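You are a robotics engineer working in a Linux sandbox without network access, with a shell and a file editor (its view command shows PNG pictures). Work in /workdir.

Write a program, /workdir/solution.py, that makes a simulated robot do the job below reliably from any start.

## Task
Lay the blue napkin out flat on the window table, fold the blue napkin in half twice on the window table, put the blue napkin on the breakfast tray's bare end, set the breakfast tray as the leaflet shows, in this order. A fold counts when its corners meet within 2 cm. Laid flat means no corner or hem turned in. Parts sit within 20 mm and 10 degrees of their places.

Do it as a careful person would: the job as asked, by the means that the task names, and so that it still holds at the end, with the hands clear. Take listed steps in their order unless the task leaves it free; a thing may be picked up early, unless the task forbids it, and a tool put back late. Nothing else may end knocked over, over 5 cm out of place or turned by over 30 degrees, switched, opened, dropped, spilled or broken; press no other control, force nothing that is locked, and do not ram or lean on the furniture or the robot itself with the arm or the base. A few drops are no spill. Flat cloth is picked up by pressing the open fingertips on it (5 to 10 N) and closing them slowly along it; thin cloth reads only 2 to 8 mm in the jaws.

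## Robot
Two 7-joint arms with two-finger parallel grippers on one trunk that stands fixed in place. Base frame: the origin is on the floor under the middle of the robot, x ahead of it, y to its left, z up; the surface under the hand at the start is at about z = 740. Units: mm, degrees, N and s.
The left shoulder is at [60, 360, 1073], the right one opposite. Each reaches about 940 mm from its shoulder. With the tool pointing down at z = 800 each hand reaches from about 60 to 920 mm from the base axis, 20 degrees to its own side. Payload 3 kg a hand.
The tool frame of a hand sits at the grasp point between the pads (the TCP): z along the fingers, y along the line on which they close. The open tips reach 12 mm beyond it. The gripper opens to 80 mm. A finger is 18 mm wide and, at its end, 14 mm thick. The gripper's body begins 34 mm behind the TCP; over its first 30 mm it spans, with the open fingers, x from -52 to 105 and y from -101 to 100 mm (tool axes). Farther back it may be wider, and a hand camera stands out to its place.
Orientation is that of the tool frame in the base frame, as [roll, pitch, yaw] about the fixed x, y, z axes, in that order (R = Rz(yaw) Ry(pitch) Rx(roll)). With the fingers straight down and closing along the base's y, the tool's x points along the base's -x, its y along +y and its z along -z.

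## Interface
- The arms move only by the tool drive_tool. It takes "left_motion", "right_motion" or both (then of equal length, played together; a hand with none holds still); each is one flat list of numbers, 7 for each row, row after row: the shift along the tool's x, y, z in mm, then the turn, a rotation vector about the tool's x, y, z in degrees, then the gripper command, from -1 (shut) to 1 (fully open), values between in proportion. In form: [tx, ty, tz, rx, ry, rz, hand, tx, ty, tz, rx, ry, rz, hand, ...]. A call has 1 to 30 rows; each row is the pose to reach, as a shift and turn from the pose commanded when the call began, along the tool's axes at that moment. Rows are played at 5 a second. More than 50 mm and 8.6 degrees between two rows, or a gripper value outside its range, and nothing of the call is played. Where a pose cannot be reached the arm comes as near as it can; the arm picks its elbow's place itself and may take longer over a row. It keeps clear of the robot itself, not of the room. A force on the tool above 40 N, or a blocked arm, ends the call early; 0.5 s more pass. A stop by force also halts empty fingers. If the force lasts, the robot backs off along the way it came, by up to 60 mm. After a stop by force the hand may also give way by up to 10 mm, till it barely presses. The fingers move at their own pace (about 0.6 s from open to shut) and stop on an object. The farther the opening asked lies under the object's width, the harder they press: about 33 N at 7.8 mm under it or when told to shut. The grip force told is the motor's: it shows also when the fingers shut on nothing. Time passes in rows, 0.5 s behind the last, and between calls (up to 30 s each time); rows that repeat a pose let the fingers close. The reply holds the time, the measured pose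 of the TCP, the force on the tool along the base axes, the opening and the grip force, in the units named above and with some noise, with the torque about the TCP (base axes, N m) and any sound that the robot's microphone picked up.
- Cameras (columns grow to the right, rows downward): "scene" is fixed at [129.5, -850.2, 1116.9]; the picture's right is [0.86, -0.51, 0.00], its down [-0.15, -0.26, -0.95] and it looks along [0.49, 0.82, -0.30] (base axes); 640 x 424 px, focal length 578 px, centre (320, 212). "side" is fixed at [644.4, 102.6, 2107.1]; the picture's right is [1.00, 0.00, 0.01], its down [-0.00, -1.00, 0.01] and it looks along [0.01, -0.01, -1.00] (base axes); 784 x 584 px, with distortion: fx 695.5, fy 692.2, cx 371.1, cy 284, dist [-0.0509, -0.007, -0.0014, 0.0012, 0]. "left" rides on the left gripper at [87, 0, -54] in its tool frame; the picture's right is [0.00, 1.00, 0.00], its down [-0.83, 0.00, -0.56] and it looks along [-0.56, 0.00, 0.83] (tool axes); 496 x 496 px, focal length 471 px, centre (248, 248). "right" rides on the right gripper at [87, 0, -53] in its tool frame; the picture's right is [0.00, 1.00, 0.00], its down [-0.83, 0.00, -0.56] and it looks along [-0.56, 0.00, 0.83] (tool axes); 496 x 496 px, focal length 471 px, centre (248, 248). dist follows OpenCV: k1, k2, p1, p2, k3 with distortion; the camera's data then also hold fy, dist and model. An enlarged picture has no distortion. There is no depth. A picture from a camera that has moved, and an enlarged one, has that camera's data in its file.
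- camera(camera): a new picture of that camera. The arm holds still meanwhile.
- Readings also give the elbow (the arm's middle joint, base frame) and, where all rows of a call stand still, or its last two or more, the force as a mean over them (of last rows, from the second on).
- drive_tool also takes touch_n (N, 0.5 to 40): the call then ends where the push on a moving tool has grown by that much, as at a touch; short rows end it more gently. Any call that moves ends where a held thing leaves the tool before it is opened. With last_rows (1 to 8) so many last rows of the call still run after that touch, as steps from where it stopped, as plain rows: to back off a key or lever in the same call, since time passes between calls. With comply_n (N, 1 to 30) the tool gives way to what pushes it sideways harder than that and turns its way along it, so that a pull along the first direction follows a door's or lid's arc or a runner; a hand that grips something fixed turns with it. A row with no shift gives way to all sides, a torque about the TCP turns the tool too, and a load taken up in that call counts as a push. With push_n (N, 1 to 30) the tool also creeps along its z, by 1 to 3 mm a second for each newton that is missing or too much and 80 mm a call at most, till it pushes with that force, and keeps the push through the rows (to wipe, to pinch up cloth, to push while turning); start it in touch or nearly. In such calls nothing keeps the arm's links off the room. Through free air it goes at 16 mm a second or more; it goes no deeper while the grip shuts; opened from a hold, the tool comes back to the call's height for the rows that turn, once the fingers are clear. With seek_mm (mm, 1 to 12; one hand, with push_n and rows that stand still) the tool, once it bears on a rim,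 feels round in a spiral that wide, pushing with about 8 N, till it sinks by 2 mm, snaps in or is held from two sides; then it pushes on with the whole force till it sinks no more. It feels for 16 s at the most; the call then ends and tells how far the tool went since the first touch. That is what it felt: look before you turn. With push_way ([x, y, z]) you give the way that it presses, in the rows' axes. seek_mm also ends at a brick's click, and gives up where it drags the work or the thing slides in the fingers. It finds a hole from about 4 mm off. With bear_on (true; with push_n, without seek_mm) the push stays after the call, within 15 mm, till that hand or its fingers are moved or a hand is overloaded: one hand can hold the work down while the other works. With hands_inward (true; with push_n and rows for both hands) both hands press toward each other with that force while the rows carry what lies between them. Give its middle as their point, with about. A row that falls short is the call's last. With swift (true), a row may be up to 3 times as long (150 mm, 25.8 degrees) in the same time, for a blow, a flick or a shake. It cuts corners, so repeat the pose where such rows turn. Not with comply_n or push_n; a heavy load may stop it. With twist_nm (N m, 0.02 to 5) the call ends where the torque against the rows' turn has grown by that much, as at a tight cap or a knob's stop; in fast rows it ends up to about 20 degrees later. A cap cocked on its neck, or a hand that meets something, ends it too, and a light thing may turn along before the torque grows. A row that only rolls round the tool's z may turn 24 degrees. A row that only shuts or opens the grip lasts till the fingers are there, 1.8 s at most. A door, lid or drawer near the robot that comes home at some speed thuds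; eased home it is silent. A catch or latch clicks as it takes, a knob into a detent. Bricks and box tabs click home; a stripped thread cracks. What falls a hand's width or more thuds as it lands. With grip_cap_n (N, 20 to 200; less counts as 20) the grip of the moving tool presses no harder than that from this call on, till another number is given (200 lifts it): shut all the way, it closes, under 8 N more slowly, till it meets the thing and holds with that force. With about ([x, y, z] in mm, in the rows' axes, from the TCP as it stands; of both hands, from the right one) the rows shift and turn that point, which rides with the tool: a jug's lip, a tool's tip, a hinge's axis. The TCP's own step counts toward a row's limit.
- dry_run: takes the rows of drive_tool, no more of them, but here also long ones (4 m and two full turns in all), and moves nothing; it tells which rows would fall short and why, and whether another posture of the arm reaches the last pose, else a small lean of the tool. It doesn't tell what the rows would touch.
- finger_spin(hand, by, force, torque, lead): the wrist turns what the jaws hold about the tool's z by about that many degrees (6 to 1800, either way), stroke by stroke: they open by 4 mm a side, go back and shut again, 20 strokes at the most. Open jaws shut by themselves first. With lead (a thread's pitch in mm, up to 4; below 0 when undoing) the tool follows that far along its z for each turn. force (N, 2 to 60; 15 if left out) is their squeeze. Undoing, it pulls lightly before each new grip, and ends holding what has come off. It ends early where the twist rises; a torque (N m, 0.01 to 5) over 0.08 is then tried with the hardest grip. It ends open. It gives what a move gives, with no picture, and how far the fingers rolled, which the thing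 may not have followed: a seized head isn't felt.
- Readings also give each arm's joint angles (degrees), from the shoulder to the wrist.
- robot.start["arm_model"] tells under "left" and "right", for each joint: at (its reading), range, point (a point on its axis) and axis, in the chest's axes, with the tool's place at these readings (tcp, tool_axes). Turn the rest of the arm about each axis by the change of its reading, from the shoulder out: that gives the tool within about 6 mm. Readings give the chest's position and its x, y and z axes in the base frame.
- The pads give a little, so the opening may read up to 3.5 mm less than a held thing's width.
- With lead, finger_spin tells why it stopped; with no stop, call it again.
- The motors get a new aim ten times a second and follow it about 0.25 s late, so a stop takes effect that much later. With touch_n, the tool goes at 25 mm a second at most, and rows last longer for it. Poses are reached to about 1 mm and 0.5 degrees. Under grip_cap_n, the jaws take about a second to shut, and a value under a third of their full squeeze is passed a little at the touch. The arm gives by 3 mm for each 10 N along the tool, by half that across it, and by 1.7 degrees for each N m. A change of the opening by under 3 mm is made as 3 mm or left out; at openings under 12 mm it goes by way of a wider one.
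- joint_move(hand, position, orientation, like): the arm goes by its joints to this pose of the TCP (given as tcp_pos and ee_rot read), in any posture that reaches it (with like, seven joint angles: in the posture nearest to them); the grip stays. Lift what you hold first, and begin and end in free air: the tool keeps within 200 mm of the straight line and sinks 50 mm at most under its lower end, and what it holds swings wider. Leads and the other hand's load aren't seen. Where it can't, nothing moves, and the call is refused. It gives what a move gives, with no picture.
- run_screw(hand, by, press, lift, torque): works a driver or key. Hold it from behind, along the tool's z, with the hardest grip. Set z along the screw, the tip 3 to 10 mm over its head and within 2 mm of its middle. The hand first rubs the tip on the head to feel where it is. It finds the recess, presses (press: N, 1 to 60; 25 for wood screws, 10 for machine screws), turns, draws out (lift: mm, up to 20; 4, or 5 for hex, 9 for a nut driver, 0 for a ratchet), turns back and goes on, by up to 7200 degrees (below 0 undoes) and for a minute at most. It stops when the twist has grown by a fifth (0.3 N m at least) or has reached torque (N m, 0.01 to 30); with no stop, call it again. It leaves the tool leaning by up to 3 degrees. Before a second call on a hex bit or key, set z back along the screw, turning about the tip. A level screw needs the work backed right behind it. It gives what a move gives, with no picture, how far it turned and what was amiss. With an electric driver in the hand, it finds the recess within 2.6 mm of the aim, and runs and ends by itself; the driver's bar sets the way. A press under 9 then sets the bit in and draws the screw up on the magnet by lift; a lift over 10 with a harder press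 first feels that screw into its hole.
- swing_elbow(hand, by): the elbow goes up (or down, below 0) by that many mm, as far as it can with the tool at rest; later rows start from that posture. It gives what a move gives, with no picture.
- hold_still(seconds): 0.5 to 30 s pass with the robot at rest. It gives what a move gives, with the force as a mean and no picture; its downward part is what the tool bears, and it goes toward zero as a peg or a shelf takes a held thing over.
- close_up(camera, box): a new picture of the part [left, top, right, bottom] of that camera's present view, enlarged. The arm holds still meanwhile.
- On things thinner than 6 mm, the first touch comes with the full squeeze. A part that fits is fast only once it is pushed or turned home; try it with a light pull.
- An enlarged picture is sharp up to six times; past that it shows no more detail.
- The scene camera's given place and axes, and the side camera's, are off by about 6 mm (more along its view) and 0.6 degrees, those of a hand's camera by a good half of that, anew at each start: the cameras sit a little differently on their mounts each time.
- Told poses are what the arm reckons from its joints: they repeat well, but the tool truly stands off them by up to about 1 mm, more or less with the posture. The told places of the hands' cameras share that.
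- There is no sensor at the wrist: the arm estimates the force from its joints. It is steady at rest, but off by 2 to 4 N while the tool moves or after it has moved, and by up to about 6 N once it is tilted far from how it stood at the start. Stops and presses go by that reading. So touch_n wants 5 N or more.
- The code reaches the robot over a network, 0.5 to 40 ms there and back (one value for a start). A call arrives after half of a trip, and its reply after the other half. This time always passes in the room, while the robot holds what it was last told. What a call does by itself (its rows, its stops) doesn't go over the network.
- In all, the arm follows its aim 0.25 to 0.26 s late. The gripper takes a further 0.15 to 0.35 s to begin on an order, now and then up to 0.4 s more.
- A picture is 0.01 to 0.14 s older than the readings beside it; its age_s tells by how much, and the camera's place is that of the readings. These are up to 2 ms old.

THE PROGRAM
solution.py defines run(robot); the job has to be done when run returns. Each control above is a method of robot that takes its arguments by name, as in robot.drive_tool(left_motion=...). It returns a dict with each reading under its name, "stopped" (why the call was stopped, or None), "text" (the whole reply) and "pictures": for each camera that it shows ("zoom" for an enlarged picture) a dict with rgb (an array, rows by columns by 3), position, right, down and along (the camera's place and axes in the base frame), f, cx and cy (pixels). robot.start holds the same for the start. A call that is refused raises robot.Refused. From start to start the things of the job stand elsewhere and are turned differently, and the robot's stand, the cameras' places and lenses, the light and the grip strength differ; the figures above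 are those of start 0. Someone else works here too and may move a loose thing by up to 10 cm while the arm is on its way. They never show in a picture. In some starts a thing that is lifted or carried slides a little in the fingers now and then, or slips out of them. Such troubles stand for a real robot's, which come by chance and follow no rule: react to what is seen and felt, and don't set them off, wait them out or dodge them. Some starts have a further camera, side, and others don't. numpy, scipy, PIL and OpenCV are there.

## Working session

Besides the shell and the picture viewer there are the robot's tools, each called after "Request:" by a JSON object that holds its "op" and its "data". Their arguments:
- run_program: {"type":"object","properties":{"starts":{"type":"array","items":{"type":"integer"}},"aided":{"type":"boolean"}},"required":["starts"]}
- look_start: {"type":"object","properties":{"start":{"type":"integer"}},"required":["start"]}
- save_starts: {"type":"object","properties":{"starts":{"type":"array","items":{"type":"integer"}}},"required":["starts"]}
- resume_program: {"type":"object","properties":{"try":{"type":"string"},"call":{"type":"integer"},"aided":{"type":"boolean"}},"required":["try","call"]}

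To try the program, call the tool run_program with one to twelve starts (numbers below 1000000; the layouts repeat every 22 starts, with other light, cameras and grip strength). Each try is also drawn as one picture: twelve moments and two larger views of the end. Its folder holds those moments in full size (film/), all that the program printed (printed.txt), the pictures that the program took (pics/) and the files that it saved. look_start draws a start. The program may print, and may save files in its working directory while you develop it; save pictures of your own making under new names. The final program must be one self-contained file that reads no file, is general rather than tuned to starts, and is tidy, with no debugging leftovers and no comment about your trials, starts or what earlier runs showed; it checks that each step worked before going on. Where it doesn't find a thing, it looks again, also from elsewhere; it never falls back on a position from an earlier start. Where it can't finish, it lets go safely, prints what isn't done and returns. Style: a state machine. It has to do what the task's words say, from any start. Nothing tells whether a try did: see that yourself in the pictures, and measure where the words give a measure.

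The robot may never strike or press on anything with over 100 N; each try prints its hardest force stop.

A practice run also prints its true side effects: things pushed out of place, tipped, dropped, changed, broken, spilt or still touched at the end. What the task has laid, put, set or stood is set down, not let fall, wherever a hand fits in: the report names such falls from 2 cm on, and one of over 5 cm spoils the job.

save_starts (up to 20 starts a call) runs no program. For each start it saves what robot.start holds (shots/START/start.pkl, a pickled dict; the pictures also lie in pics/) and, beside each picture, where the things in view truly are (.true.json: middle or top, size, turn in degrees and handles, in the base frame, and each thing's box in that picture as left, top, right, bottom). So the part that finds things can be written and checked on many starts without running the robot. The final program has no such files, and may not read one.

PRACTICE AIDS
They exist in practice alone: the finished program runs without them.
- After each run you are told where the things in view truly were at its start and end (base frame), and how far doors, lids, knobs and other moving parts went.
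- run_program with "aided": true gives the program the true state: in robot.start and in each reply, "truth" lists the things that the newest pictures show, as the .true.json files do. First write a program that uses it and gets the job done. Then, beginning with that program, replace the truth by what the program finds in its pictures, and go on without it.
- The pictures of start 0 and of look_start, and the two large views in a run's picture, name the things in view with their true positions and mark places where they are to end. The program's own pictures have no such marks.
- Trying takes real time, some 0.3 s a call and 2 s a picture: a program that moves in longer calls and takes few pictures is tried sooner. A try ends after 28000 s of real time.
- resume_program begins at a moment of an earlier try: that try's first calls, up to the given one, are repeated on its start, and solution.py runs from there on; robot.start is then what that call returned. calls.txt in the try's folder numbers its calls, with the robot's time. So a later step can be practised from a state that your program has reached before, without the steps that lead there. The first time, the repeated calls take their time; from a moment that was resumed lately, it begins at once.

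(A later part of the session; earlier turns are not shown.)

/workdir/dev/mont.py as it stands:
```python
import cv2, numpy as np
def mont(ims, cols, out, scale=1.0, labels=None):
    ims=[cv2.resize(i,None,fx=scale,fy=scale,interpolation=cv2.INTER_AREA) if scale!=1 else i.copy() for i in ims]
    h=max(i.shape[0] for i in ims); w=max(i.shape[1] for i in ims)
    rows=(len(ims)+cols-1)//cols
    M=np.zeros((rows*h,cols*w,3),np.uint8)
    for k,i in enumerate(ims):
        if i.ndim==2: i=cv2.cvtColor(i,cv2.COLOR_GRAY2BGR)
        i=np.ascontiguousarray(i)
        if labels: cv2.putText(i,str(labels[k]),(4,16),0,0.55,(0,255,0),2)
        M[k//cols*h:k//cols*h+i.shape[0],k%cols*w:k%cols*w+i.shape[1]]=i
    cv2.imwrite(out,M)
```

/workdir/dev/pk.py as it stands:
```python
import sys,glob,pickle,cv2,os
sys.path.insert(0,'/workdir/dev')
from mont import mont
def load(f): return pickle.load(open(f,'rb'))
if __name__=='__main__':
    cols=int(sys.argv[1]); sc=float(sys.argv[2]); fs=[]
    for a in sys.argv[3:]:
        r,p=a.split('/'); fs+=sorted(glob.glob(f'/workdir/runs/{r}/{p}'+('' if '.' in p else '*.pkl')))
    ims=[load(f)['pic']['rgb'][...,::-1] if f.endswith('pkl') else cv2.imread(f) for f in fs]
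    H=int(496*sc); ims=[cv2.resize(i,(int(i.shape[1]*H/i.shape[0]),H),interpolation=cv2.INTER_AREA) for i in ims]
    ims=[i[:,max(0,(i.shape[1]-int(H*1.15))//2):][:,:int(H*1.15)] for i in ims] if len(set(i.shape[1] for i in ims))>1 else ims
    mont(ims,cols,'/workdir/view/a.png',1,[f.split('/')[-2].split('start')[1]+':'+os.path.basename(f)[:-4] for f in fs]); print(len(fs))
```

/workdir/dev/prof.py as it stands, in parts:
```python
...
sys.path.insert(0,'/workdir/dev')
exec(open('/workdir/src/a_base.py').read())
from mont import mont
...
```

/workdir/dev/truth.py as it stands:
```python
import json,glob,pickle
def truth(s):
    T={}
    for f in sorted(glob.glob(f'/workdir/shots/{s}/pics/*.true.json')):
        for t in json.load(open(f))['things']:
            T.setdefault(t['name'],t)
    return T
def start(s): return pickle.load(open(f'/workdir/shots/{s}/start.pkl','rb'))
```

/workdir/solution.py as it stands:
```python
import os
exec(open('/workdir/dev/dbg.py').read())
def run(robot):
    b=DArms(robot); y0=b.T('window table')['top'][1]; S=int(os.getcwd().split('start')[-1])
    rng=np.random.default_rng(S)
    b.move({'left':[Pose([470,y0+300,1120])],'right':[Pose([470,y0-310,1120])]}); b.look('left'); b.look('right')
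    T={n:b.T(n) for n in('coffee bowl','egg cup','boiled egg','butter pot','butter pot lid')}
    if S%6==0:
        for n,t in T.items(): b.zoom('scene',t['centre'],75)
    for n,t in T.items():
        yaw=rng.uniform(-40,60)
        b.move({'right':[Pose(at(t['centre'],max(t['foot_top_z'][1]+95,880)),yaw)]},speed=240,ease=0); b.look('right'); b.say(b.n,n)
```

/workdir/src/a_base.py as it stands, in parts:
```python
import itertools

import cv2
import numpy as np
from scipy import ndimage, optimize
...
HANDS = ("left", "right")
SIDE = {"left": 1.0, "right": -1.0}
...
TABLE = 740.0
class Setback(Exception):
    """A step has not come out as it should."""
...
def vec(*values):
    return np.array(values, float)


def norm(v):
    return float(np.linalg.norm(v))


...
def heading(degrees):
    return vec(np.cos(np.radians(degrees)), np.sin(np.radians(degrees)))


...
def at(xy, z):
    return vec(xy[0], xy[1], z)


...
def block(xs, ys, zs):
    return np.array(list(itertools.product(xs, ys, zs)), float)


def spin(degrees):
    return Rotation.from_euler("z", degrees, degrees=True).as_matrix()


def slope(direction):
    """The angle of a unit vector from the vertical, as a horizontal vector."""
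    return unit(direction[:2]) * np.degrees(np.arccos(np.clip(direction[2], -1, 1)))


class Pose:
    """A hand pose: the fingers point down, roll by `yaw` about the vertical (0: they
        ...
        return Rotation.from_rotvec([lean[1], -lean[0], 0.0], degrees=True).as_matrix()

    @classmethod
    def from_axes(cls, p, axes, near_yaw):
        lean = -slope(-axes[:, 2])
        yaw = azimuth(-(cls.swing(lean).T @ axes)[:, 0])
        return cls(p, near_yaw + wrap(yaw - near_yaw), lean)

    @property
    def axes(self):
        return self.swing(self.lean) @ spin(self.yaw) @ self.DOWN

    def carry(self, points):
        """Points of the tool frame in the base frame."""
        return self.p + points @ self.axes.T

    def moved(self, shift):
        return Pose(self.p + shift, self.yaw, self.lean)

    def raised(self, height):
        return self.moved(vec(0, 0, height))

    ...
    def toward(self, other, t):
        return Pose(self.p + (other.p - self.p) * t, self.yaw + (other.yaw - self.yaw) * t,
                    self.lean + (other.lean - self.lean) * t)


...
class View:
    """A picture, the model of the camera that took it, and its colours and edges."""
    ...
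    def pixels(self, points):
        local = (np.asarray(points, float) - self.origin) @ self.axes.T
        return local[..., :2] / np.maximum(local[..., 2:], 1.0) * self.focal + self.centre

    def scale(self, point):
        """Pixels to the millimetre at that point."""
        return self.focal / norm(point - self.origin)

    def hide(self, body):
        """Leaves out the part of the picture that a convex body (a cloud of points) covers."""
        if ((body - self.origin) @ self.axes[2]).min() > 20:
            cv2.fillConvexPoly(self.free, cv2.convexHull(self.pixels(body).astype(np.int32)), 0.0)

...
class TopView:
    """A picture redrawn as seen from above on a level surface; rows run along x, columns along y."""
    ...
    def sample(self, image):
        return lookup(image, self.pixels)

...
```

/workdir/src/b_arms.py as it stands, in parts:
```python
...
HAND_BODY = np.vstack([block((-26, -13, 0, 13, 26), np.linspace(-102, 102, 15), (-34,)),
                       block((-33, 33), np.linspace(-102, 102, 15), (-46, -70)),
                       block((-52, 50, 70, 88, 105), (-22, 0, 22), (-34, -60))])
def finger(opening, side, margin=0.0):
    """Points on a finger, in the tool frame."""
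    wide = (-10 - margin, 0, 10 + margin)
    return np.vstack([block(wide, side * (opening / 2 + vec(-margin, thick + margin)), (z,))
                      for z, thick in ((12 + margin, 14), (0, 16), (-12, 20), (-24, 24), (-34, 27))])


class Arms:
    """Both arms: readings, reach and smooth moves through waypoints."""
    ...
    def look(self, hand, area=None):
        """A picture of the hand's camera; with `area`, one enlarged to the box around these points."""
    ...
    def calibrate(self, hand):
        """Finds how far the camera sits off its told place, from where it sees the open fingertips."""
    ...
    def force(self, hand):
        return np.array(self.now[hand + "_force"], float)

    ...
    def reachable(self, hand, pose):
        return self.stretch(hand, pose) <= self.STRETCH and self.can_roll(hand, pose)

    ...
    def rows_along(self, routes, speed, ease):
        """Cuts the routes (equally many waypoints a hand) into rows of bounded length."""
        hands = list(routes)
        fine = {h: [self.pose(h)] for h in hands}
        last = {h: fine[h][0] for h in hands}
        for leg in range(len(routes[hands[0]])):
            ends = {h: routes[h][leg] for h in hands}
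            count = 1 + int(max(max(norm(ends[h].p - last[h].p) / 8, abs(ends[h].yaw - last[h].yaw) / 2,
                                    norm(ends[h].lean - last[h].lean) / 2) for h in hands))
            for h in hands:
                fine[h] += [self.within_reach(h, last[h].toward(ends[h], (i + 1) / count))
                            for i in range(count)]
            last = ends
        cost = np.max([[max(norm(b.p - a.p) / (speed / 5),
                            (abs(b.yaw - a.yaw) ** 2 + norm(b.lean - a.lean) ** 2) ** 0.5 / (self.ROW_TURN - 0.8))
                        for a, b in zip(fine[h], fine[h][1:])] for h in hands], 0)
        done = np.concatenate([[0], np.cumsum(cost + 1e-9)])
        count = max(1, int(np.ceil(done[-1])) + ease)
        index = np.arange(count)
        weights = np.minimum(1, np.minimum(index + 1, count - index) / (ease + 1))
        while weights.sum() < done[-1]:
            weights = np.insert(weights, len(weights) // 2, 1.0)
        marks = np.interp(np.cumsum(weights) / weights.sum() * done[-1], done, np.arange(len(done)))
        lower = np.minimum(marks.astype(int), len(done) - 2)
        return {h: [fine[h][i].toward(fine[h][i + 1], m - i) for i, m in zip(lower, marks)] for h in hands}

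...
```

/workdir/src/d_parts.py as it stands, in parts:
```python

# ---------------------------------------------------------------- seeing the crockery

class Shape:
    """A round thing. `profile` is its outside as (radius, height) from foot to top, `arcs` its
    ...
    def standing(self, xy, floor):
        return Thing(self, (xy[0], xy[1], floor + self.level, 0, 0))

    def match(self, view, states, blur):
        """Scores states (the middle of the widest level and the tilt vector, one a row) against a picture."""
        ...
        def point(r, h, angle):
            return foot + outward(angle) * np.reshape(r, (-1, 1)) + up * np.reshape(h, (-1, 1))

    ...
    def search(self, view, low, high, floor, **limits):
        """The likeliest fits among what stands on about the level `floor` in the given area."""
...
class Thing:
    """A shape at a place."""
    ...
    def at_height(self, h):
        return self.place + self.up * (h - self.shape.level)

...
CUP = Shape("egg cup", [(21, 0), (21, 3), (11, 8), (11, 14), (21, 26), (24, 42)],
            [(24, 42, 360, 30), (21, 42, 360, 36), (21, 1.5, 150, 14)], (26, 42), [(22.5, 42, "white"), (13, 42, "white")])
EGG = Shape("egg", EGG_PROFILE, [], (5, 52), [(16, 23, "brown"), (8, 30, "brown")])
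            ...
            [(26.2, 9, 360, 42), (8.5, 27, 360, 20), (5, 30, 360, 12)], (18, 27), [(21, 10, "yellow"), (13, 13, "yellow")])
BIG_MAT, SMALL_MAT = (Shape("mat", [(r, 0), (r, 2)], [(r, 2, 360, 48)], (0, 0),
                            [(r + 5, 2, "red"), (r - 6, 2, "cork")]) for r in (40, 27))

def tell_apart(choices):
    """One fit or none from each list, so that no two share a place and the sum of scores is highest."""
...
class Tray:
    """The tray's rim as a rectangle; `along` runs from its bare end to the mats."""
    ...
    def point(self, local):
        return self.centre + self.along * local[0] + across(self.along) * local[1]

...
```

```bash
cd /workdir; python - <<'E'
s=open('src/a_base.py').read()
s=s.replace("import itertools\n","import itertools\nfrom collections import Counter, namedtuple\nfrom functools import cached_property\n")
s=s.replace("    @property\n    def axes(self):","    @cached_property\n    def axes(self):")
s=s.replace('''    return Rotation.from_euler("z", degrees, degrees=True).as_matrix()''','''    c, s = heading(degrees)
    return np.array([(c, -s, 0), (s, c, 0), (0, 0, 1)])''')
open('src/a_base.py','w').write(s)
s=open('src/b_arms.py').read()
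s=s.replace('''"""Cuts the routes (equally many waypoints a hand) into rows of bounded length."""''','''"""Cuts the routes into rows of bounded length; the hands pass their waypoints together."""''')
s=s.replace('''        for leg in range(len(routes[hands[0]])):
            ends = {h: routes[h][leg] for h in hands}''','''        for leg in range(max(len(route) for route in routes.values())):
            ends = {h: routes[h][min(leg, len(routes[h]) - 1)] for h in hands}''')
open('src/b_arms.py','w').write(s)
E
cat > src/e_table.py <<'E'


# ---------------------------------------------------------------- the workplace

class Workplace:
    """What is known of the table: its front edge, the tray with its mats, and the crockery."""

    def __init__(self, arms):
        self.arms = arms
        self.tray = None
        self.mats = {}
        self.things = {}
        self.edge = self.middle = self.far = None

    def lookout(self, hand):
        """Where a hand waits out of the way, with its side of the table in view."""
        if self.tray is None:
            return Pose((450, 330 * SIDE[hand], 1150))
        return Pose((490, self.tray.centre[1] - 10, 1100) if hand == "left" else (470, self.middle - 320, 1120))

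    def withdraw(self, *hands):
        routes = {}
        for hand in hands:
            here = self.arms.pose(hand)
            routes[hand] = [here.raised(max(0, TABLE + 150 - here.p[2])), self.lookout(hand)]
        self.arms.move(routes, opening={hand: 80 for hand in hands})

    def see_tray(self):
        view = self.arms.look("left")
        tray = Tray(view)
        if not (300 < tray.length < 430 and 200 < tray.width < 300):
            raise Setback("the tray is not wholly in sight")
        self.tray = tray
        return view

    def see_edge(self, view):
        """The table's front edge: where the dark floor gives way to the light top."""
        top = TopView(view, (380, self.tray.low[1] - 100), (self.tray.low[0] - 8, self.tray.high[1]), TABLE)
        light = np.median(top.sample(view.channels[..., 0]), 1)
        rise = (light[8:] - light[:-8]) * top.seen.mean(1).round()[:-8]
        self.edge = float(top.xy[np.argmax(rise) + 8, 0, 0])
        self.middle, self.far = self.tray.low[1] - 200, self.tray.high[0] + 35

    def mat_area(self):
        return np.vstack([at(self.tray.point((x, y)), z) for x, y, z in block((-5, 200), (-135, 135), (TABLE, TABLE + 80))])

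    def see_mats(self):
        """The leaflet puts the bowl on the big mat, the egg cup on the small mat at the tray's end
        and the butter pot on the other."""
        view = self.arms.look("left", self.mat_area())
        big, small = ([mat for mat in shape.search(view, self.tray.low, self.tray.high, Tray.FLOOR, sink=0.5, tilting=0)
                       if mat.score > 0.42] for shape in (BIG_MAT, SMALL_MAT))
        if len(big) < 1 or len(small) < 2:
            raise Setback("the mats are not all in sight")
        inner, outer = sorted((self.tray.local(mat.place[:2]) for mat in small[:2]), key=lambda local: local[0])
        self.mats = {BOWL: self.tray.local(big[0].place[:2]), CUP: outer, POT: inner}

    def see_crockery(self, hand, low, high, shapes):
        """Looks for the shapes in an area; gives those that are found."""
        view = self.arms.look(hand, block((low[0], high[0]), (low[1], high[1]), (TABLE, TABLE + 50)))
        choices = []
        for shape in shapes:
            known = self.things.get(shape)
            again = known and shape.fit(view, known.state, play=3)
            still_there = again and again.score > max(0.45, min(known.score, 0.7) - 0.12)
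            choices.append([again] if still_there else shape.search(view, low, high, TABLE + 6))
        found = tell_apart(choices)
        self.things.update(found)
        log('crockery', *[show(t) for t in found.values()]) #D
        return found

    def board_area(self):
        return vec(self.edge, self.middle - 530), vec(self.far - 20, self.middle - 110)

    def others(self, *shapes):
        return [thing for shape, thing in self.things.items() if shape not in shapes]


# ---------------------------------------------------------------- handling the crockery

Grip = namedtuple("Grip", "height radius wall opening width force")
GRIPS = {
    BOWL: Grip(height=52, radius=49.4, wall=9, opening=36, width=3.5, force=200),
    CUP: Grip(height=41, radius=0, wall=0, opening=68, width=48, force=200),
    EGG: Grip(height=28, radius=0, wall=0, opening=62, width=42, force=20),
    POT: Grip(height=35, radius=0, wall=0, opening=70, width=50, force=200),
    LID: Grip(height=29, radius=0, wall=0, opening=38, width=17, force=200),
}
SEATS = {EGG: (CUP, 20.0), LID: (POT, 34.0)}


class Hold:
    """A thing and the pose of the hand that has it."""

    def __init__(self, pose, thing):
        self.pose, self.thing = pose, thing

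    def thing_at(self, pose):
        turn = pose.axes @ self.pose.axes.T
        return Thing(self.thing.shape, (*(pose.p + turn @ (self.thing.place - self.pose.p)), *slope(turn @ self.thing.up)))

    def pose_for(self, goal, yaw_change):
        """The pose that makes the thing stand like `goal`."""
        turn = goal.axes @ spin(yaw_change) @ self.thing.axes.T
        return Pose.from_axes(goal.place + turn @ (self.pose.p - self.thing.place), turn @ self.pose.axes,
                              self.pose.yaw + yaw_change)


class Handler:
    """Picks up, carries and sets down crockery with one hand."""

    HOVER = 55.0

    def __init__(self, hand, workplace):
        self.hand, self.place, self.arms = hand, workplace, workplace.arms

    def move(self, *route, **options):
        return self.arms.move({self.hand: route}, **options)

    def clearance(self, pose, opening, obstacles, load=None):
        body = pose.carry(HAND_BODY)
        points = np.vstack([body] + [pose.carry(finger(opening, side)) for side in (-1, 1)])
        room = min(body[:, 2].min() - Tray.RIM, points[:, 2].min() - TABLE, self.place.far - points[:, 0].max() + 10)
        if load:
            points = np.vstack([points, load.points()])
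        return min([room] + [thing.gap(points) for thing in obstacles])

    def awkwardness(self, pose, shape, obstacles):
        """Infinite for a pose out of reach; large where the hand comes near to something."""
        arms, hand = self.arms, self.hand
        if not (arms.reachable(hand, pose) and arms.reachable(hand, pose.raised(self.HOVER))):
            return np.inf
        room = self.clearance(pose, GRIPS[shape].opening, obstacles)
        roll = abs(pose.yaw - arms.bearing(hand, pose.p) + 20 * SIDE[hand])
        return max(0, 14 - room) ** 2 / 14 + 0.1 * norm(pose.lean) + 0.01 * roll

    def grasps(self, thing):
        grip, bearing = GRIPS[thing.shape], self.arms.bearing(self.hand, thing.place)
        for yaw in 15.0 * (round(bearing / 15) - SIDE[self.hand] * np.arange(-7, 13)):
            forward = heading(yaw) * np.sign(heading(yaw) @ heading(bearing))
            for slant, side in itertools.product((0, 7, 14, 20, 27), (-1, 1) if grip.radius else (0,)):
                radial = heading(yaw + 90) * side
                local = Pose(at(radial * grip.radius, grip.height - thing.shape.level), yaw, forward * slant - radial * grip.wall)
                yield Pose.from_axes(thing.place + thing.axes @ local.p, thing.axes @ local.axes, yaw)

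    def setting(self, hold, goal, yaw_changes=(0, -30, 30, -60, 60, -100, 100, -150, 150)):
        """The best pose in which to set the held thing down like `goal`, and its cost."""
        shape = goal.shape
        obstacles = self.place.others(shape, SEATS.get(shape, (None,))[0])
        poses = [(hold.pose_for(goal, change), change) for change in yaw_changes]
        return min(((self.awkwardness(pose, shape, obstacles) + 0.01 * abs(change), pose) for pose, change in poses),
                   key=lambda choice: choice[0])

    def plan(self, thing, goal, near=None):
        """The grasp that serves best for both ends of the way, or None."""
        obstacles = self.place.others(thing.shape, SEATS.get(thing.shape, (None,))[0] if norm(thing.place - goal.place) < 20 else None)
        choices = [(self.awkwardness(pose, thing.shape, obstacles) + (0.05 * abs(pose.yaw - near.yaw) if near else 0), pose)
                   for pose in self.grasps(thing)]
        best, least = None, 40.0
        for cost, pose in sorted(choices, key=lambda choice: choice[0]):
            if cost < least:
                cost += self.setting(Hold(pose, thing), goal)[0]
                if cost < least:
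                    best, least = pose, cost
        log('plan', self.hand, best and I([*best.p, best.yaw, *best.lean]), round(least, 1)) #D
        return best

    def see(self, view, thing):
        """The thing in a close picture, at its expected place or moved."""
        shape = thing.shape
        fits = [shape.fit(view, thing.state, play=5, sink=12)]
        if fits[0].score < 0.55:
            floor = np.clip(thing.at_height(0)[2], TABLE + 6, None)
            fits += shape.search(view, thing.place[:2] - 110, thing.place[:2] + 110, floor)
        fits = [fit for fit in fits if all(norm(fit.place - other.place) > 22 for other in self.place.others(shape))]
        best = max(fits, key=lambda fit: fit.score, default=None)
        log('see', show(best)) #D
        if best is None or best.score < 0.4:
            del self.place.things[shape]
            raise Setback(f"the {shape.name} is not where it was")
        self.place.things[shape] = best
        return best

    def pick(self, shape, goal):
        arms, hand, grip = self.arms, self.hand, GRIPS[shape]
        thing, grasp = self.place.things[shape], None
        for _ in range(4):
            aimed, grasp = grasp, self.plan(thing, goal, grasp)
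            if grasp is None:
                raise Setback(f"there is no room to grasp the {shape.name}")
            if aimed and norm(aimed.p - grasp.p) < 14 and norm(aimed.axes - grasp.axes) < 0.3:
                break
            hover, here = grasp.moved(thing.up * self.HOVER), arms.pose(hand)
            safe = max(TABLE + 115, hover.p[2] + 10)
            self.move(here.raised(max(0, safe - here.p[2])), hover.raised(safe - hover.p[2]), hover, opening={hand: 80})
            thing = self.see(arms.look(hand), thing)
        self.move(grasp.moved(thing.up * 42), opening={hand: grip.opening}, dwell=1, grip_cap_n=grip.force)
        if self.move(grasp, ease=0, touch_n=9) and norm(arms.pose(hand).p - grasp.p) > 4:
            self.move(arms.pose(hand).moved(thing.up * self.HOVER))
            raise Setback(f"the fingers met something at the {shape.name}")
        arms.grip([hand], [grip.width + 6, 0, 0])
        log('grasped', shape.name) #D
        if not self.has(shape):
            self.let_go(shape)
            raise Setback(f"the {shape.name} was missed")
        lateral = arms.pose(hand).axes[:, 1]
        shift = 0 if grip.radius else lateral * ((arms.pose(hand).p - thing.at_height(grip.height)) @ lateral)
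        return Hold(arms.pose(hand), Thing(shape, (*(thing.place + shift), *thing.tilt)))

    def has(self, shape):
        width = GRIPS[shape].width
        return max(0.6, width - 7) < self.arms.width(self.hand) < width + 5

    def let_go(self, shape):
        arms, grip = self.arms, GRIPS[shape]
        arms.grip([self.hand], [grip.width + 4, grip.width + 4, grip.opening])
        self.move(arms.pose(self.hand).raised(self.HOVER), speed=120, grip_cap_n=200)

    def check(self, shape):
        if not self.has(shape):
            self.place.things.pop(shape, None)
            raise Setback(f"the {shape.name} has slipped out")

    def carry(self, hold, goal, rise):
        """Brings the thing to `rise` mm over its goal, as low as the things between allow."""
        shape, start = goal.shape, hold.pose
        end = self.setting(hold, goal)[1]
        for level in TABLE + np.arange(36, 150, 12):
            lifted = start.raised(max(16, level - hold.thing.points()[:, 2].min()))
            over = end.raised(max(rise, level - goal.at_height(0)[2]))
            way = [lifted.toward(over, t) for t in np.linspace(0.08, 0.92, 20)]
            if min(self.clearance(pose, GRIPS[shape].width, self.place.others(shape), hold.thing_at(pose)) for pose in way) > 11:
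                break
        log('carry level', level) #D
        self.move(lifted, over, speed=150, ease=2)
        self.check(shape)

    def see_held(self, view, hold):
        """The hold as the picture shows it, in case the thing has slid in the fingers."""
        pose = self.arms.pose(self.hand)
        expected = hold.thing_at(pose)
        seen = expected.shape.fit(view, expected.state, play=2.5, sink=8, tilting=7)
        log('held', show(seen), 'expected', show(expected)) #D
        return Hold(pose, seen if seen.score > 0.45 else expected)

    def put(self, hold, goal, support=None):
        arms, hand, shape = self.arms, self.hand, goal.shape
        self.carry(hold, goal, 48 if support else 25)
        view = arms.look(hand)
        hold = self.see_held(view, hold)
        if support:
            view.hide(hold.thing.points())
            goal = self.seat(shape, self.see(view, support))
        end = self.setting(hold, goal, (0, -15, 15, -30, 30))[1]
        self.move(end.raised(25 if support else 15), end.raised(9), speed=80)
        self.check(shape)
        self.move(end.raised(-8 if shape is EGG and support else -2), speed=9, ease=0, touch_n=6)
        log('down', shape.name, round(arms.pose(hand).p[2] - end.p[2], 1)) #D
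        self.place.things[shape] = hold.thing_at(arms.pose(hand))
        self.let_go(shape)
        log('put', show(self.place.things[shape])) #D

    @staticmethod
    def seat(shape, support):
        return Thing(shape, (*support.at_height(SEATS[shape][1] + shape.level), *support.tilt))
E
cat > dev/harness.py <<'E'
import os,pickle,time
_f=open('log.txt','a'); _A=[None]; _n=[0]; _T={}
START=int(os.getcwd().split('start')[-1]) if 'start' in os.getcwd() else 0
I=lambda v:' '.join(str(int(round(x))) for x in np.ravel(v))
TN={'bowl':'coffee bowl','egg cup':'egg cup','egg':'boiled egg','butter pot':'butter pot','lid':'butter pot lid'}
def show(t):
    if t is None: return 'none'
    s=f"{t.shape.name}[{I(t.place)} t{norm(t.tilt):.0f} s{t.score:.2f}"; tr=_T.get(TN.get(t.shape.name))
    if tr: s+=f" err {' '.join(f'{x:.1f}' for x in t.at_height(t.shape.height/2)-tr['centre'])} T{tr['tilt']}"
    return s+']'
def log(*a):
    b=_A[0]; print(f"#{_n[0]} {b.now['clock']:.0f}s",*a,file=_f,flush=True)
def hands():
    b=_A[0]; return ' '.join(f"{h[0].upper()}[{I(b.pose(h).p)}|{b.pose(h).yaw:.0f}] w{b.width(h)} fz{b.force(h)[2]:.0f}" for h in HANDS)
def cloth():
    n=_T.get('blue napkin'); return ('| '+', '.join(I(c) for c in n['own_corners'])+f" open {n['lies_open']}") if n else ''
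def true_corners(): return np.array(_T['blue napkin']['own_corners'],float)
def save(name,rgb): cv2.imwrite(f'{name}{_n[0]:03d}.png',np.ascontiguousarray(rgb[...,::-1]))
_fixed={}
def zoom(P,half,c='scene'):
    b=_A[0]
    if c not in _fixed: _fixed[c]=(b.robot.start.get('pictures') or {}).get(c) or b.call('camera',camera=c)['pictures'][c]
    k=View(_fixed[c]); u=k.pixels(P); r=half*k.scale(np.array(P,float)); W,H=k.size
    try: b.call('close_up',camera=c,box=[int(v) for v in[max(0,u[0]-r),max(0,u[1]-r),min(W,u[0]+r),min(H,u[1]+r)]])
    except b.robot.Refused: pass
_call=Arms.call; _init=Arms.__init__
def init(s,robot):
    _init(s,robot); _A[0]=s
    for t in robot.start.get('truth') or []: _T[t['name']]=t
def call(s,control,**a):
    r=_call(s,control,**a); _n[0]+=1
    for t in r.get('truth') or []: _T[t['name']]=t
    if r.get('stopped') and 'as much as was asked' not in r['stopped']: log('  STOP',r['stopped'],hands())
    if control=='drive_tool':
        extra=[l for l in r['text'].split('\n') if not l.startswith(('clock','left_','right_','chest','left joints','right joints','stopped','stops so far'))]
        if extra: log('  NOTE',extra)
    for k,p in (r.get('pictures') or {}).items():
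        pickle.dump(dict(pic=p,truth=list(_T.values()),cam=a.get('camera'),mount=dict(s.mount_error),now={k:v for k,v in s.now.items() if k not in('pictures','truth','arm_model','text')}),open(f'p{_n[0]:03d}_{k}.pkl','wb'))
    return r
Arms.call=call; Arms.__init__=init
E
cat > dev/expc.py <<'E'
def run(robot):
    a=Arms(robot); w=Workplace(a); H={h:Handler(h,w) for h in HANDS}
    a.move({h:[w.lookout(h)] for h in HANDS})
    for h in HANDS: a.calibrate(h)
    w.see_edge(w.see_tray()); w.withdraw(*HANDS)
    m=[a.calibrate(h) for h in HANDS]; w.see_edge(w.see_tray()); w.see_mats()
    log('survey',np.round(m,2),[I(e) for e in a.mount_error.values()],'edge',w.edge,'mid',round(w.middle),[I(v) for v in w.mats.values()])
    a.look('left',block((960,1120),(w.middle-120,w.middle+330),(740,900)))
    order=[BOWL,CUP,EGG,POT,LID]; relay=vec(590,w.middle+60 if w.middle<0 else w.middle-20 if w.middle<120 else w.middle-40)
    for i,sh in enumerate(order):
      for attempt in range(2):
        try:
            w.see_crockery('right',*w.board_area(),order[i:])
            if sh not in w.things: raise Setback('not found')
            goal=sh.standing(relay+(25,0)*(sh is BOWL),TABLE); hold=H['right'].pick(sh,goal)
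            if i==0 and START%4==0: zoom(a.pose('right').p+(0,0,40),130)
            H['right'].put(hold,goal); w.withdraw('right')
            sup=w.things[SEATS[sh][0]] if sh in SEATS else None
            goal=Handler.seat(sh,sup) if sup else sh.standing(w.tray.point(w.mats[sh]),Tray.FLOOR+2)
            H['left'].put(H['left'].pick(sh,goal),goal,sup); w.withdraw('left'); w.see_tray()
            v=a.look('left',w.mat_area()); log('RESULT',*[show(s.fit(v,w.things[s].state)) for s in order[:i+1] if s in w.things])
            break
        except Setback as e:
            log('SETBACK',e,hands()); zoom(a.pose('right').p,200); w.withdraw(*HANDS)
E
cat > dev/mk.py <<'E'
import sys
parts=sys.argv[1].split(',')
s=''.join(f"exec(compile(open('/workdir/src/{p}.py').read(),'{p}','exec'))\n" for p in parts)
s+="".join(f"exec(compile(open('/workdir/dev/{p}.py').read(),'{p}','exec'))\n" for p in ['harness']+sys.argv[2:])
open('/workdir/solution.py','w').write(s)
E
sed -i 's/relay+(25,0)\*(sh is BOWL)/relay+vec(25,0)*(sh is BOWL)/' dev/expc.py
python dev/mk.py a_base,b_arms,d_parts,e_table expc; cat solution.py; python - <<'E'
import sys; sys.path.insert(0,'/workdir/dev')
from truth import *
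import numpy as np
for s in range(22):
    t=truth(s); n=t['blue napkin']; print(s,t['window table']['top'][1],min(c[0] for c in n['corners']),end=' | ')
E
```

```text
exec(compile(open('/workdir/src/a_base.py').read(),'a_base','exec'))
exec(compile(open('/workdir/src/b_arms.py').read(),'b_arms','exec'))
exec(compile(open('/workdir/src/d_parts.py').read(),'d_parts','exec'))
exec(compile(open('/workdir/src/e_table.py').read(),'e_table','exec'))
exec(compile(open('/workdir/dev/harness.py').read(),'harness','exec'))
exec(compile(open('/workdir/dev/expc.py').read(),'expc','exec'))
0 100.0 685.0 | 1 50.0 604.0 | 2 -50.0 627.0 | 3 50.0 681.0 | 4 150.0 709.0 | 5 100.0 630.0 | 6 50.0 594.0 | 7 50.0 620.0 | 8 50.0 641.0 | 9 150.0 596.0 | 10 100.0 675.0 | 11 100.0 593.0 | 12 50.0 637.0 | 13 150.0 677.0 | 14 50.0 704.0 | 15 150.0 693.0 | 16 150.0 647.0 | 17 150.0 658.0 | 18 50.0 636.0 | 19 50.0 664.0 | 20 -50.0 655.0 | 21 100.0 644.0 | 
```

Request:
{"op": "run_program", "data": {"starts": [0], "aided": true}}

```text
start 0: the program ran to its end; ended at 228 s after 158 calls; force stops 0; side effects: none; picture: runs/015_start0/film.png
truly, at the start (base frame, mm): blue napkin middle [757.0, 113.0, 761.0], its own corners [[747.0, 140.0, 741.0], [803.0, 209.0, 749.0], [728.0, 68.0, 749.0], [687.0, 24.0, 741.0]], 17% lying open; window table top [925.0, 100.0, 740.0], turned -90.0 degrees; breakfast tray's bare end top [673.0, 425.0, 747.0], turned -90.0 degrees; coffee bowl middle [762.0, -184.0, 782.0], turned -92.0 degrees; egg cup middle [777.0, -312.0, 773.0], turned -56.0 degrees; butter pot middle [586.0, -90.0, 760.0], turned 93.0 degrees; boiled egg middle [709.0, -278.0, 780.0], turned -92.0 degrees; butter pot lid middle [637.0, -249.0, 767.0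], turned 59.0 degrees; crockery board middle [706.0, -217.0, 751.0], turned -92.0 degrees; breakfast tray middle [745.0, 425.0, 750.0], turned -90.0 degrees
truly, at the end (base frame, mm): blue napkin middle [757.0, 113.0, 761.0], its own corners [[747.0, 140.0, 741.0], [803.0, 209.0, 749.0], [728.0, 68.0, 749.0], [687.0, 24.0, 741.0]], 17% lying open; window table top [925.0, 100.0, 740.0], turned -90.0 degrees; breakfast tray's bare end top [673.0, 425.0, 747.0], turned -90.0 degrees; coffee bowl middle [854.0, 473.0, 777.0], turned -63.0 degrees; egg cup middle [883.0, 354.0, 768.0], turned 21.0 degrees; butter pot middle [797.0, 353.0, 767.0], turned 123.0 degrees; boiled egg middle [883.0, 354.0, 793.0], turned -69.0 degrees; butter pot lid middle [796.0, 353.0, 795.0], turned 59.0 degrees; breakfast tray middle [745.0, 425.0, 750.0], turned -90.0 degrees; crockery board middle [707.0, -218.0, 751.0], turned -92.0 degrees
```

```bash
cd /workdir; grep -v ' plan ' runs/015_start0/log.txt | cut -c1-260; ls runs/015_start0/*zoom* | head -30 | tr '\n' ' '
```

```text
#10 4s survey [0.66 0.44] ['-1 3 0', '1 0 -1'] edge 521.0 mid 102 ['109 50', '140 -71', '63 -70']
#14 4s crockery bowl[762 -183 814 t0 s0.75 err -0.3 1.2 1.5 T0] egg cup[784 -311 790 t0 s0.58 err 7.1 0.8 -4.2 T0] egg[712 -276 776 t0 s0.68 err 3.3 1.7 -0.1 T0] butter pot[588 -89 779 t0 s0.76 err 1.8 1.4 -1.0 T0] lid[639 -248 762 t0 s0.58 err 1.6 1.5 1.0 T0]
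#16 11s see bowl[763 -183 812 t0 s0.68 err 0.9 0.7 -0.5 T0]
#19 17s grasped bowl
#20 17s carry level 776.0
#22 20s held bowl[613 81 829 t14 s0.12 err -11.3 3.4 -0.7 T4] expected bowl[615 81 830 t1 s1.00 err -1.7 3.1 -0.7 T4]
#24 24s down bowl 0.4
#26 27s put bowl[615 81 802 t0 s1.00 err -0.0 1.4 1.2 T0]
#29 33s see bowl[615 80 800 t0 s0.76 err -0.3 0.6 -0.6 T0]
#32 39s grasped bowl
#32 39s carry level 776.0
#34 43s held bowl[842 476 832 t16 s0.13 err -4.9 11.6 3.8 T4] expected bowl[852 472 829 t1 s1.00 err -0.8 1.8 -0.0 T4]
#36 46s down bowl -1.1
#38 49s put bowl[852 474 809 t0 s1.00 err -1.7 1.4 1.5 T0]
#42 53s RESULT bowl[850 470 810 t0 s0.77 err -4.2 -2.4 2.5 T0]
#44 53s crockery egg cup[782 -311 792 t0 s0.57 err 4.9 1.1 -1.8 T0] egg[710 -276 778 t0 s0.68 err 1.0 2.0 2.2 T0] butter pot[588 -88 778 t0 s0.77 err 2.5 1.8 -2.5 T0] lid[635 -247 767 t0 s0.59 err -1.6 1.7 6.2 T0]
#46 56s see egg cup[778 -311 794 t0 s0.72 err 0.8 1.0 0.4 T0]
#49 62s grasped egg cup
#49 62s carry level 824.0
#51 66s held egg cup[589 82 865 t0 s0.56 err -0.7 0.5 0.3 T0] expected egg cup[590 81 866 t0 s1.00 err -0.4 0.5 0.8 T0]
#53 71s down egg cup -0.2
#55 74s put egg cup[590 82 782 t0 s1.00 err -0.1 1.3 -0.2 T0]
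#58 81s see egg cup[591 81 782 t0 s0.71 err 0.5 0.5 -0.4 T0]
#61 86s grasped egg cup
#61 86s carry level 776.0
#63 90s held egg cup[881 354 818 t0 s0.65 err -0.9 0.0 -0.1 T0] expected egg cup[882 354 817 t0 s1.00 err -0.0 0.2 -0.8 T0]
#65 93s down egg cup -1.7
#67 96s put egg cup[882 352 789 t0 s1.00 err -1.0 -0.5 0.3 T0]
#71 99s RESULT bowl[850 471 810 t0 s0.78 err -4.3 -2.2 2.3 T0] egg cup[878 351 793 t0 s0.63 err -4.8 -1.9 4.1 T0]
#73 99s crockery egg[712 -276 776 t0 s0.69 err 3.4 1.8 -0.5 T0] butter pot[589 -88 777 t0 s0.78 err 2.7 1.8 -3.0 T0] lid[635 -247 767 t0 s0.61 err -1.6 1.7 6.0 T0]
#75 102s see egg[710 -276 777 t0 s0.76 err 1.1 1.5 0.7 T0]
#78 108s grasped egg
#78 108s carry level 776.0
#80 112s held egg[592 84 792 t0 s0.47 err 3.4 2.8 -5.1 T0] expected egg[589 82 797 t0 s1.00 err -0.1 1.0 0.3 T0]
#82 115s down egg -2.0
#84 118s put egg[591 82 761 t0 s1.00 err 3.9 3.6 -2.0 T0]
#87 124s see egg[589 77 761 t0 s0.85 err 2.2 -1.0 -1.6 T0]
#90 129s grasped egg
#90 129s carry level 776.0
#92 133s held egg[887 349 835 t0 s0.34 err 6.6 -3.6 -5.8 T1] expected egg[882 352 839 t0 s1.00 err 1.7 -1.0 -1.8 T1]
#92 133s see egg cup[883 353 789 t0 s0.73 err 0.1 -0.2 0.0 T0]
#94 136s down egg 9.0
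#96 139s put egg[884 353 799 t0 s1.00 err 0.7 -0.9 10.0 T4]
#100 142s RESULT bowl[850 470 810 t0 s0.78 err -4.2 -2.5 2.7 T0] egg cup[892 350 784 t0 s0.19 err 8.6 -3.9 -5.4 T0] egg[880 352 792 t0 s0.46 err -3.2 -2.4 3.0 T4]
#102 142s crockery butter pot[588 -88 778 t0 s0.78 err 1.8 1.7 -1.6 T0] lid[636 -247 766 t0 s0.61 err -1.3 2.6 5.4 T0]
#104 146s see butter pot[586 -89 779 t0 s0.62 err 0.2 0.9 -0.7 T0]
#107 151s grasped butter pot
#107 151s carry level 776.0
#109 153s held butter pot[590 83 815 t2 s0.60 err 1.6 2.4 -1.0 T0] expected butter pot[589 82 816 t0 s1.00 err 0.0 1.2 -0.2 T0]
#111 156s down butter pot -1.0
#113 160s put butter pot[590 82 779 t0 s1.00 err 1.4 2.8 -1.0 T0]
#116 166s see butter pot[590 79 779 t0 s0.69 err 1.0 0.3 -0.8 T0]
#119 171s grasped butter pot
#119 171s carry level 776.0
#121 175s held butter pot[812 355 811 t3 s0.54 err 7.8 1.4 -6.1 T0] expected butter pot[804 354 816 t0 s1.00 err 1.2 0.4 -0.8 T0]
#123 178s down butter pot -2.5
#125 182s put butter pot[805 354 787 t0 s1.00 err 6.4 1.0 -0.5 T0]
#129 184s RESULT bowl[850 470 809 t0 s0.78 err -3.9 -2.6 1.9 T0] egg cup[889 350 785 t0 s0.18 err 6.0 -3.6 -3.7 T0] egg[879 351 792 t0 s0.44 err -3.7 -2.6 3.0 T4] butter pot[798 351 788 t0 s0.72 err -1.4 -2.3 1.0 T0]
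#131 184s crockery lid[636 -248 767 t0 s0.61 err -1.2 2.4 5.6 T0]
#133 188s see lid[638 -249 762 t0 s0.67 err 0.7 1.4 1.2 T0]
#136 193s grasped lid
#136 193s carry level 776.0
#138 197s held lid[593 83 781 t0 s0.48 err 1.9 2.0 -1.6 T0] expected lid[591 81 784 t0 s1.00 err 0.1 0.5 1.5 T0]
#140 200s down lid -1.9
#142 203s put lid[590 82 747 t0 s1.00 err 1.9 2.0 -1.9 T0]
#145 209s see lid[588 80 749 t0 s0.63 err 0.4 0.0 -0.1 T0]
#148 214s grasped lid
#148 214s carry level 776.0
#150 218s held lid[808 354 836 t0 s0.51 err 2.0 -0.2 -0.8 T0] expected lid[806 355 837 t0 s1.00 err -0.4 0.7 0.2 T0]
#150 218s see butter pot[798 353 788 t0 s0.66 err -0.7 -0.2 1.2 T0]
#152 222s down lid -2.1
#154 225s put lid[798 352 789 t0 s1.00 err 2.0 -0.5 0.1 T0]
#158 228s RESULT bowl[849 471 810 t0 s0.77 err -4.5 -2.4 2.2 T0] egg cup[889 350 785 t0 s0.16 err 6.5 -3.7 -4.5 T0] egg[879 352 792 t0 s0.44 err -4.2 -2.3 3.0 T4] butter pot[788 351 795 t12 s0.39 err -5.1 -3.2 8.6 T0] lid[795 351 790 t0 s0.56 err -0.7 -2.2 1.2
runs/015_start0/p010_zoom.pkl runs/015_start0/p012_zoom.pkl runs/015_start0/p014_zoom.pkl runs/015_start0/p020_zoom.pkl runs/015_start0/p042_zoom.pkl runs/015_start0/p044_zoom.pkl runs/015_start0/p071_zoom.pkl runs/015_start0/p073_zoom.pkl runs/015_start0/p100_zoom.pkl runs/015_start0/p102_zoom.pkl runs/015_start0/p129_zoom.pkl runs/015_start0/p131_zoom.pkl runs/015_start0/p158_zoom.pkl 
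```

View /workdir/runs/015_start0/film.png

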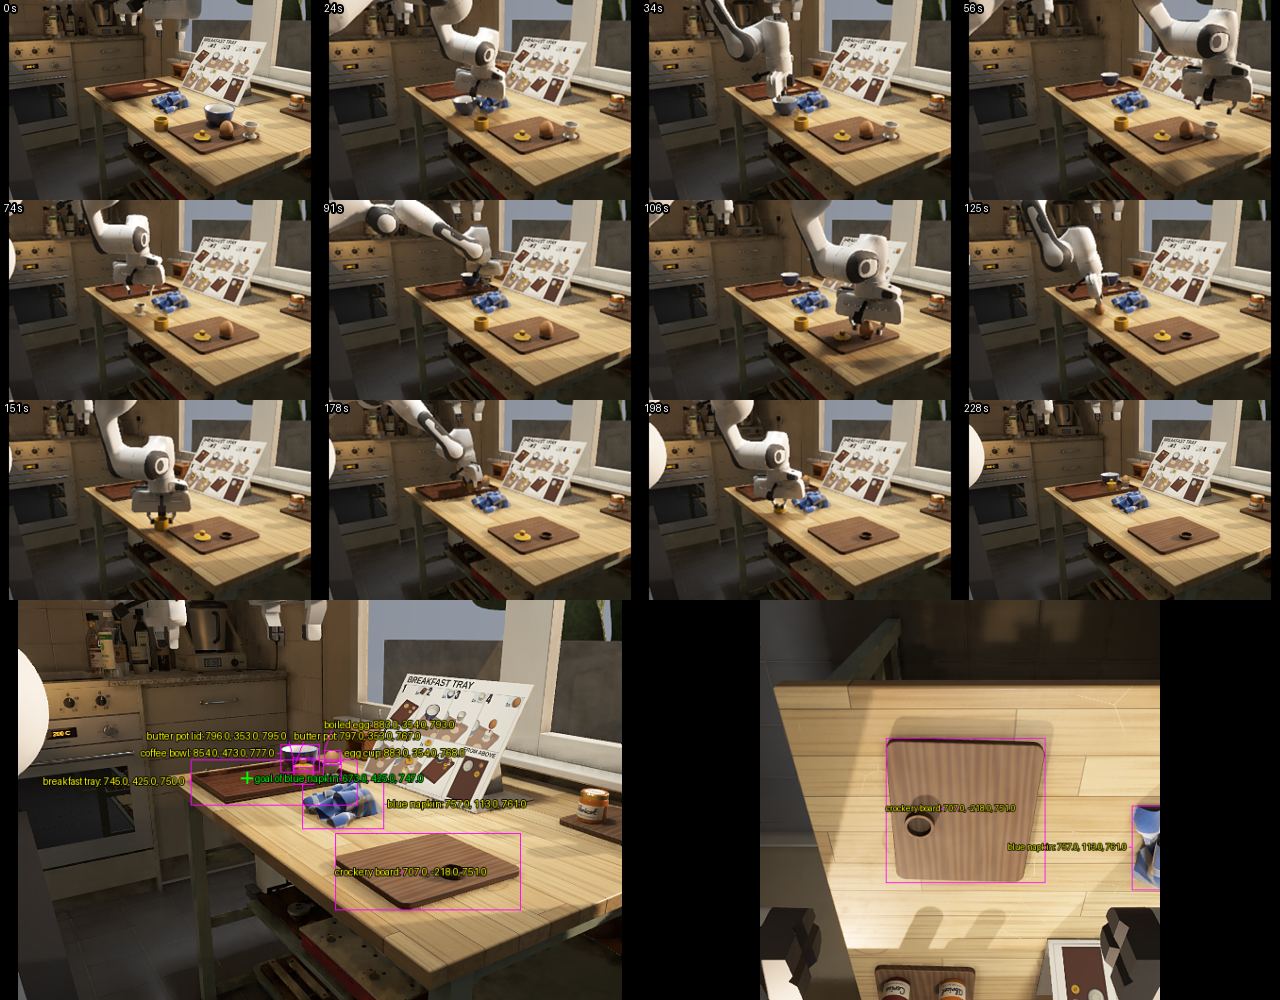

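```bash
cd /workdir; python dev/pk.py 4 .78 015_start0/p022 015_start0/p063 015_start0/p092 015_start0/p121 015_start0/p150 015_start0/p158 015_start0/p012 015_start0/p020
```

```text
8
```

View /workdir/view/a.png

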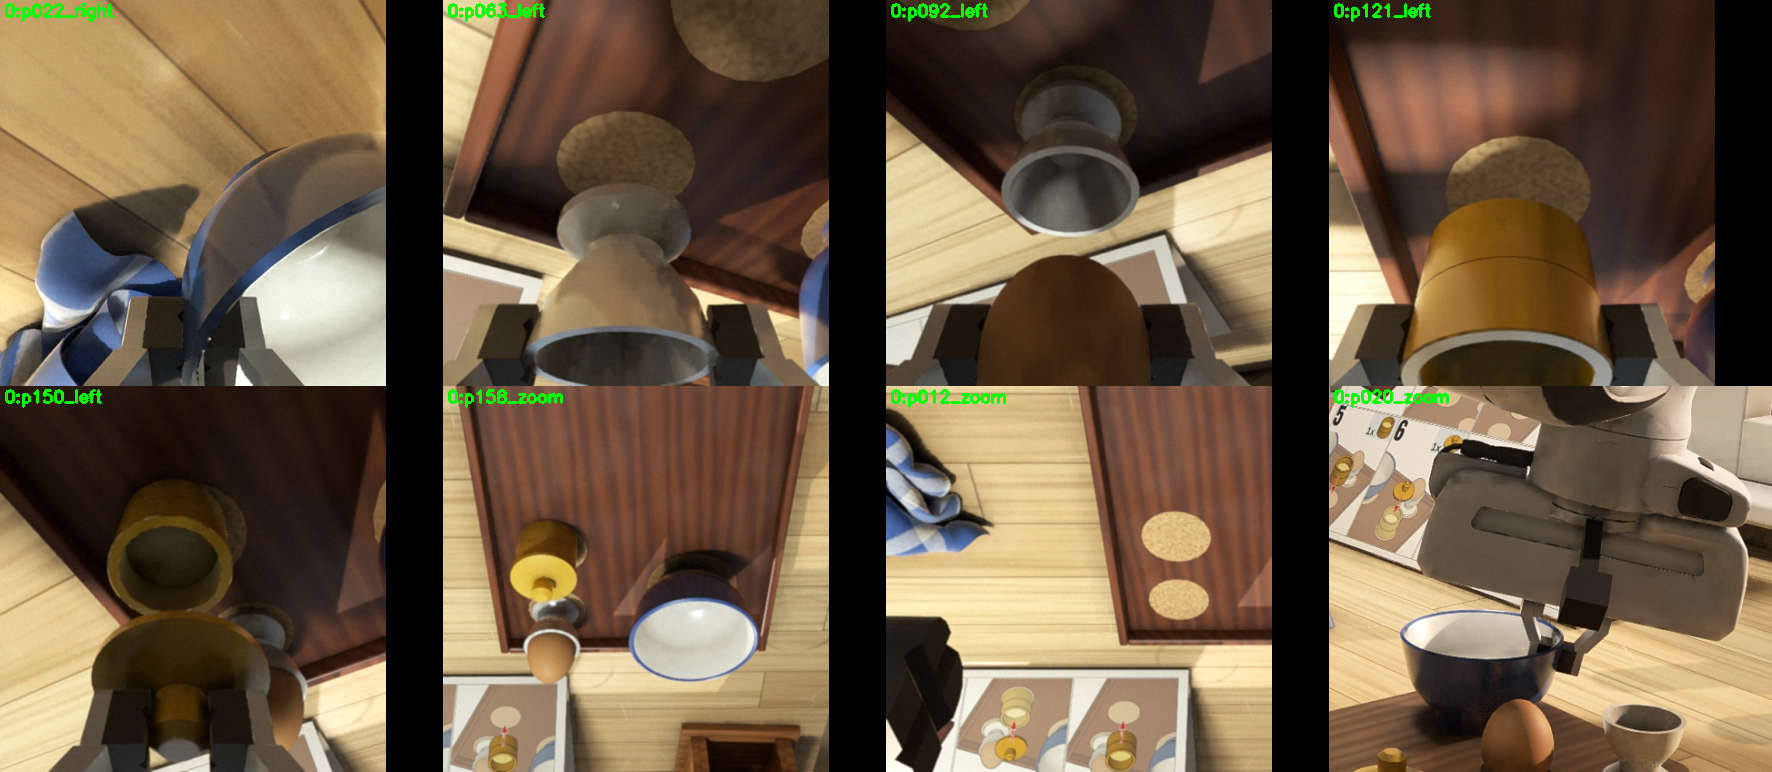

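```bash
cd /workdir; python - <<'E'
s=open('src/e_table.py').read()
a=s.index('    def see_held'); b=s.index('    def put(self')
s=s[:a]+'''    def see_held(self, view, hold):
        """The hold as the picture shows it, in case the thing has slid down or swung in the fingers."""
        pose = self.arms.pose(self.hand)
        expected = hold.thing_at(pose)
        states = []
        for slide, swing in itertools.product(np.arange(-2, 12.1, 0.5), range(-24, 25, 2)):
            turn = Rotation.from_rotvec(pose.axes[:, 1] * swing, degrees=True).as_matrix()
            states.append((*(pose.p + turn @ (expected.place - pose.p - vec(0, 0, slide))), *slope(turn @ expected.up)))
        states = np.array(states)
        scores = expected.shape.match(view, states, 3.0)
        near = (np.hypot(*(states[:, 3:] - expected.tilt).T) < 5) & (np.abs(states[:, 2] - expected.place[2]) < 2.1)
        seen = Thing(expected.shape, states[np.argmax(scores)], scores.max())
        log('held', show(seen), 'expected', show(expected), round(scores[near].max(), 2)) #D
        return Hold(pose, seen if seen.score > max(0.4, scores[near].max() + 0.12) else expected)

'''+s[b:]
s=s.replace("EGG: Grip(height=28","EGG: Grip(height=30").replace("SEATS = {EGG: (CUP, 20.0)","SEATS = {EGG: (CUP, 19.0)")
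s=s.replace("self.move(end.raised(25 if support else 15), end.raised(9), speed=80)","self.move(end.raised(25 if support else 15), end.raised(12), speed=80)").replace("self.move(end.raised(-8 if shape is EGG and support else -2), speed=9, ease=0, touch_n=6)","self.move(end.raised(-2), speed=10, ease=0, touch_n=6)")
open('src/e_table.py','w').write(s)
s=open('dev/expc.py').read()
s=s.replace("a.look('left',block((960,1120),(w.middle-120,w.middle+330),(740,900)))","zoom((1077,w.middle+38,860),210)").replace("Tray.FLOOR+2","Tray.FLOOR").replace("            if i==0 and START%4==0: zoom(a.pose('right').p+(0,0,40),130)\n","").replace("for s in order[:i+1] if s in w.things]","for s in [sh]]")
open('dev/expc.py','w').write(s)
s=open('src/d_parts.py').read()
s=s.replace('Shape("mat", [(r, 0), (r, 2)], [(r, 2, 360, 48)], (0, 0),','Shape("mat", [(r, 0), (r, 1)], [(r, 0.5, 360, 48)], (0, 0),').replace('[(r + 5, 2, "red"), (r - 6, 2, "cork")]) for r in (40, 27))','[(r + 6, 0, "red"), (r - 6, 0, "cork")]) for r in (40, 27.5))')
open('src/d_parts.py','w').write(s)
E
```

```text
(no output)
```

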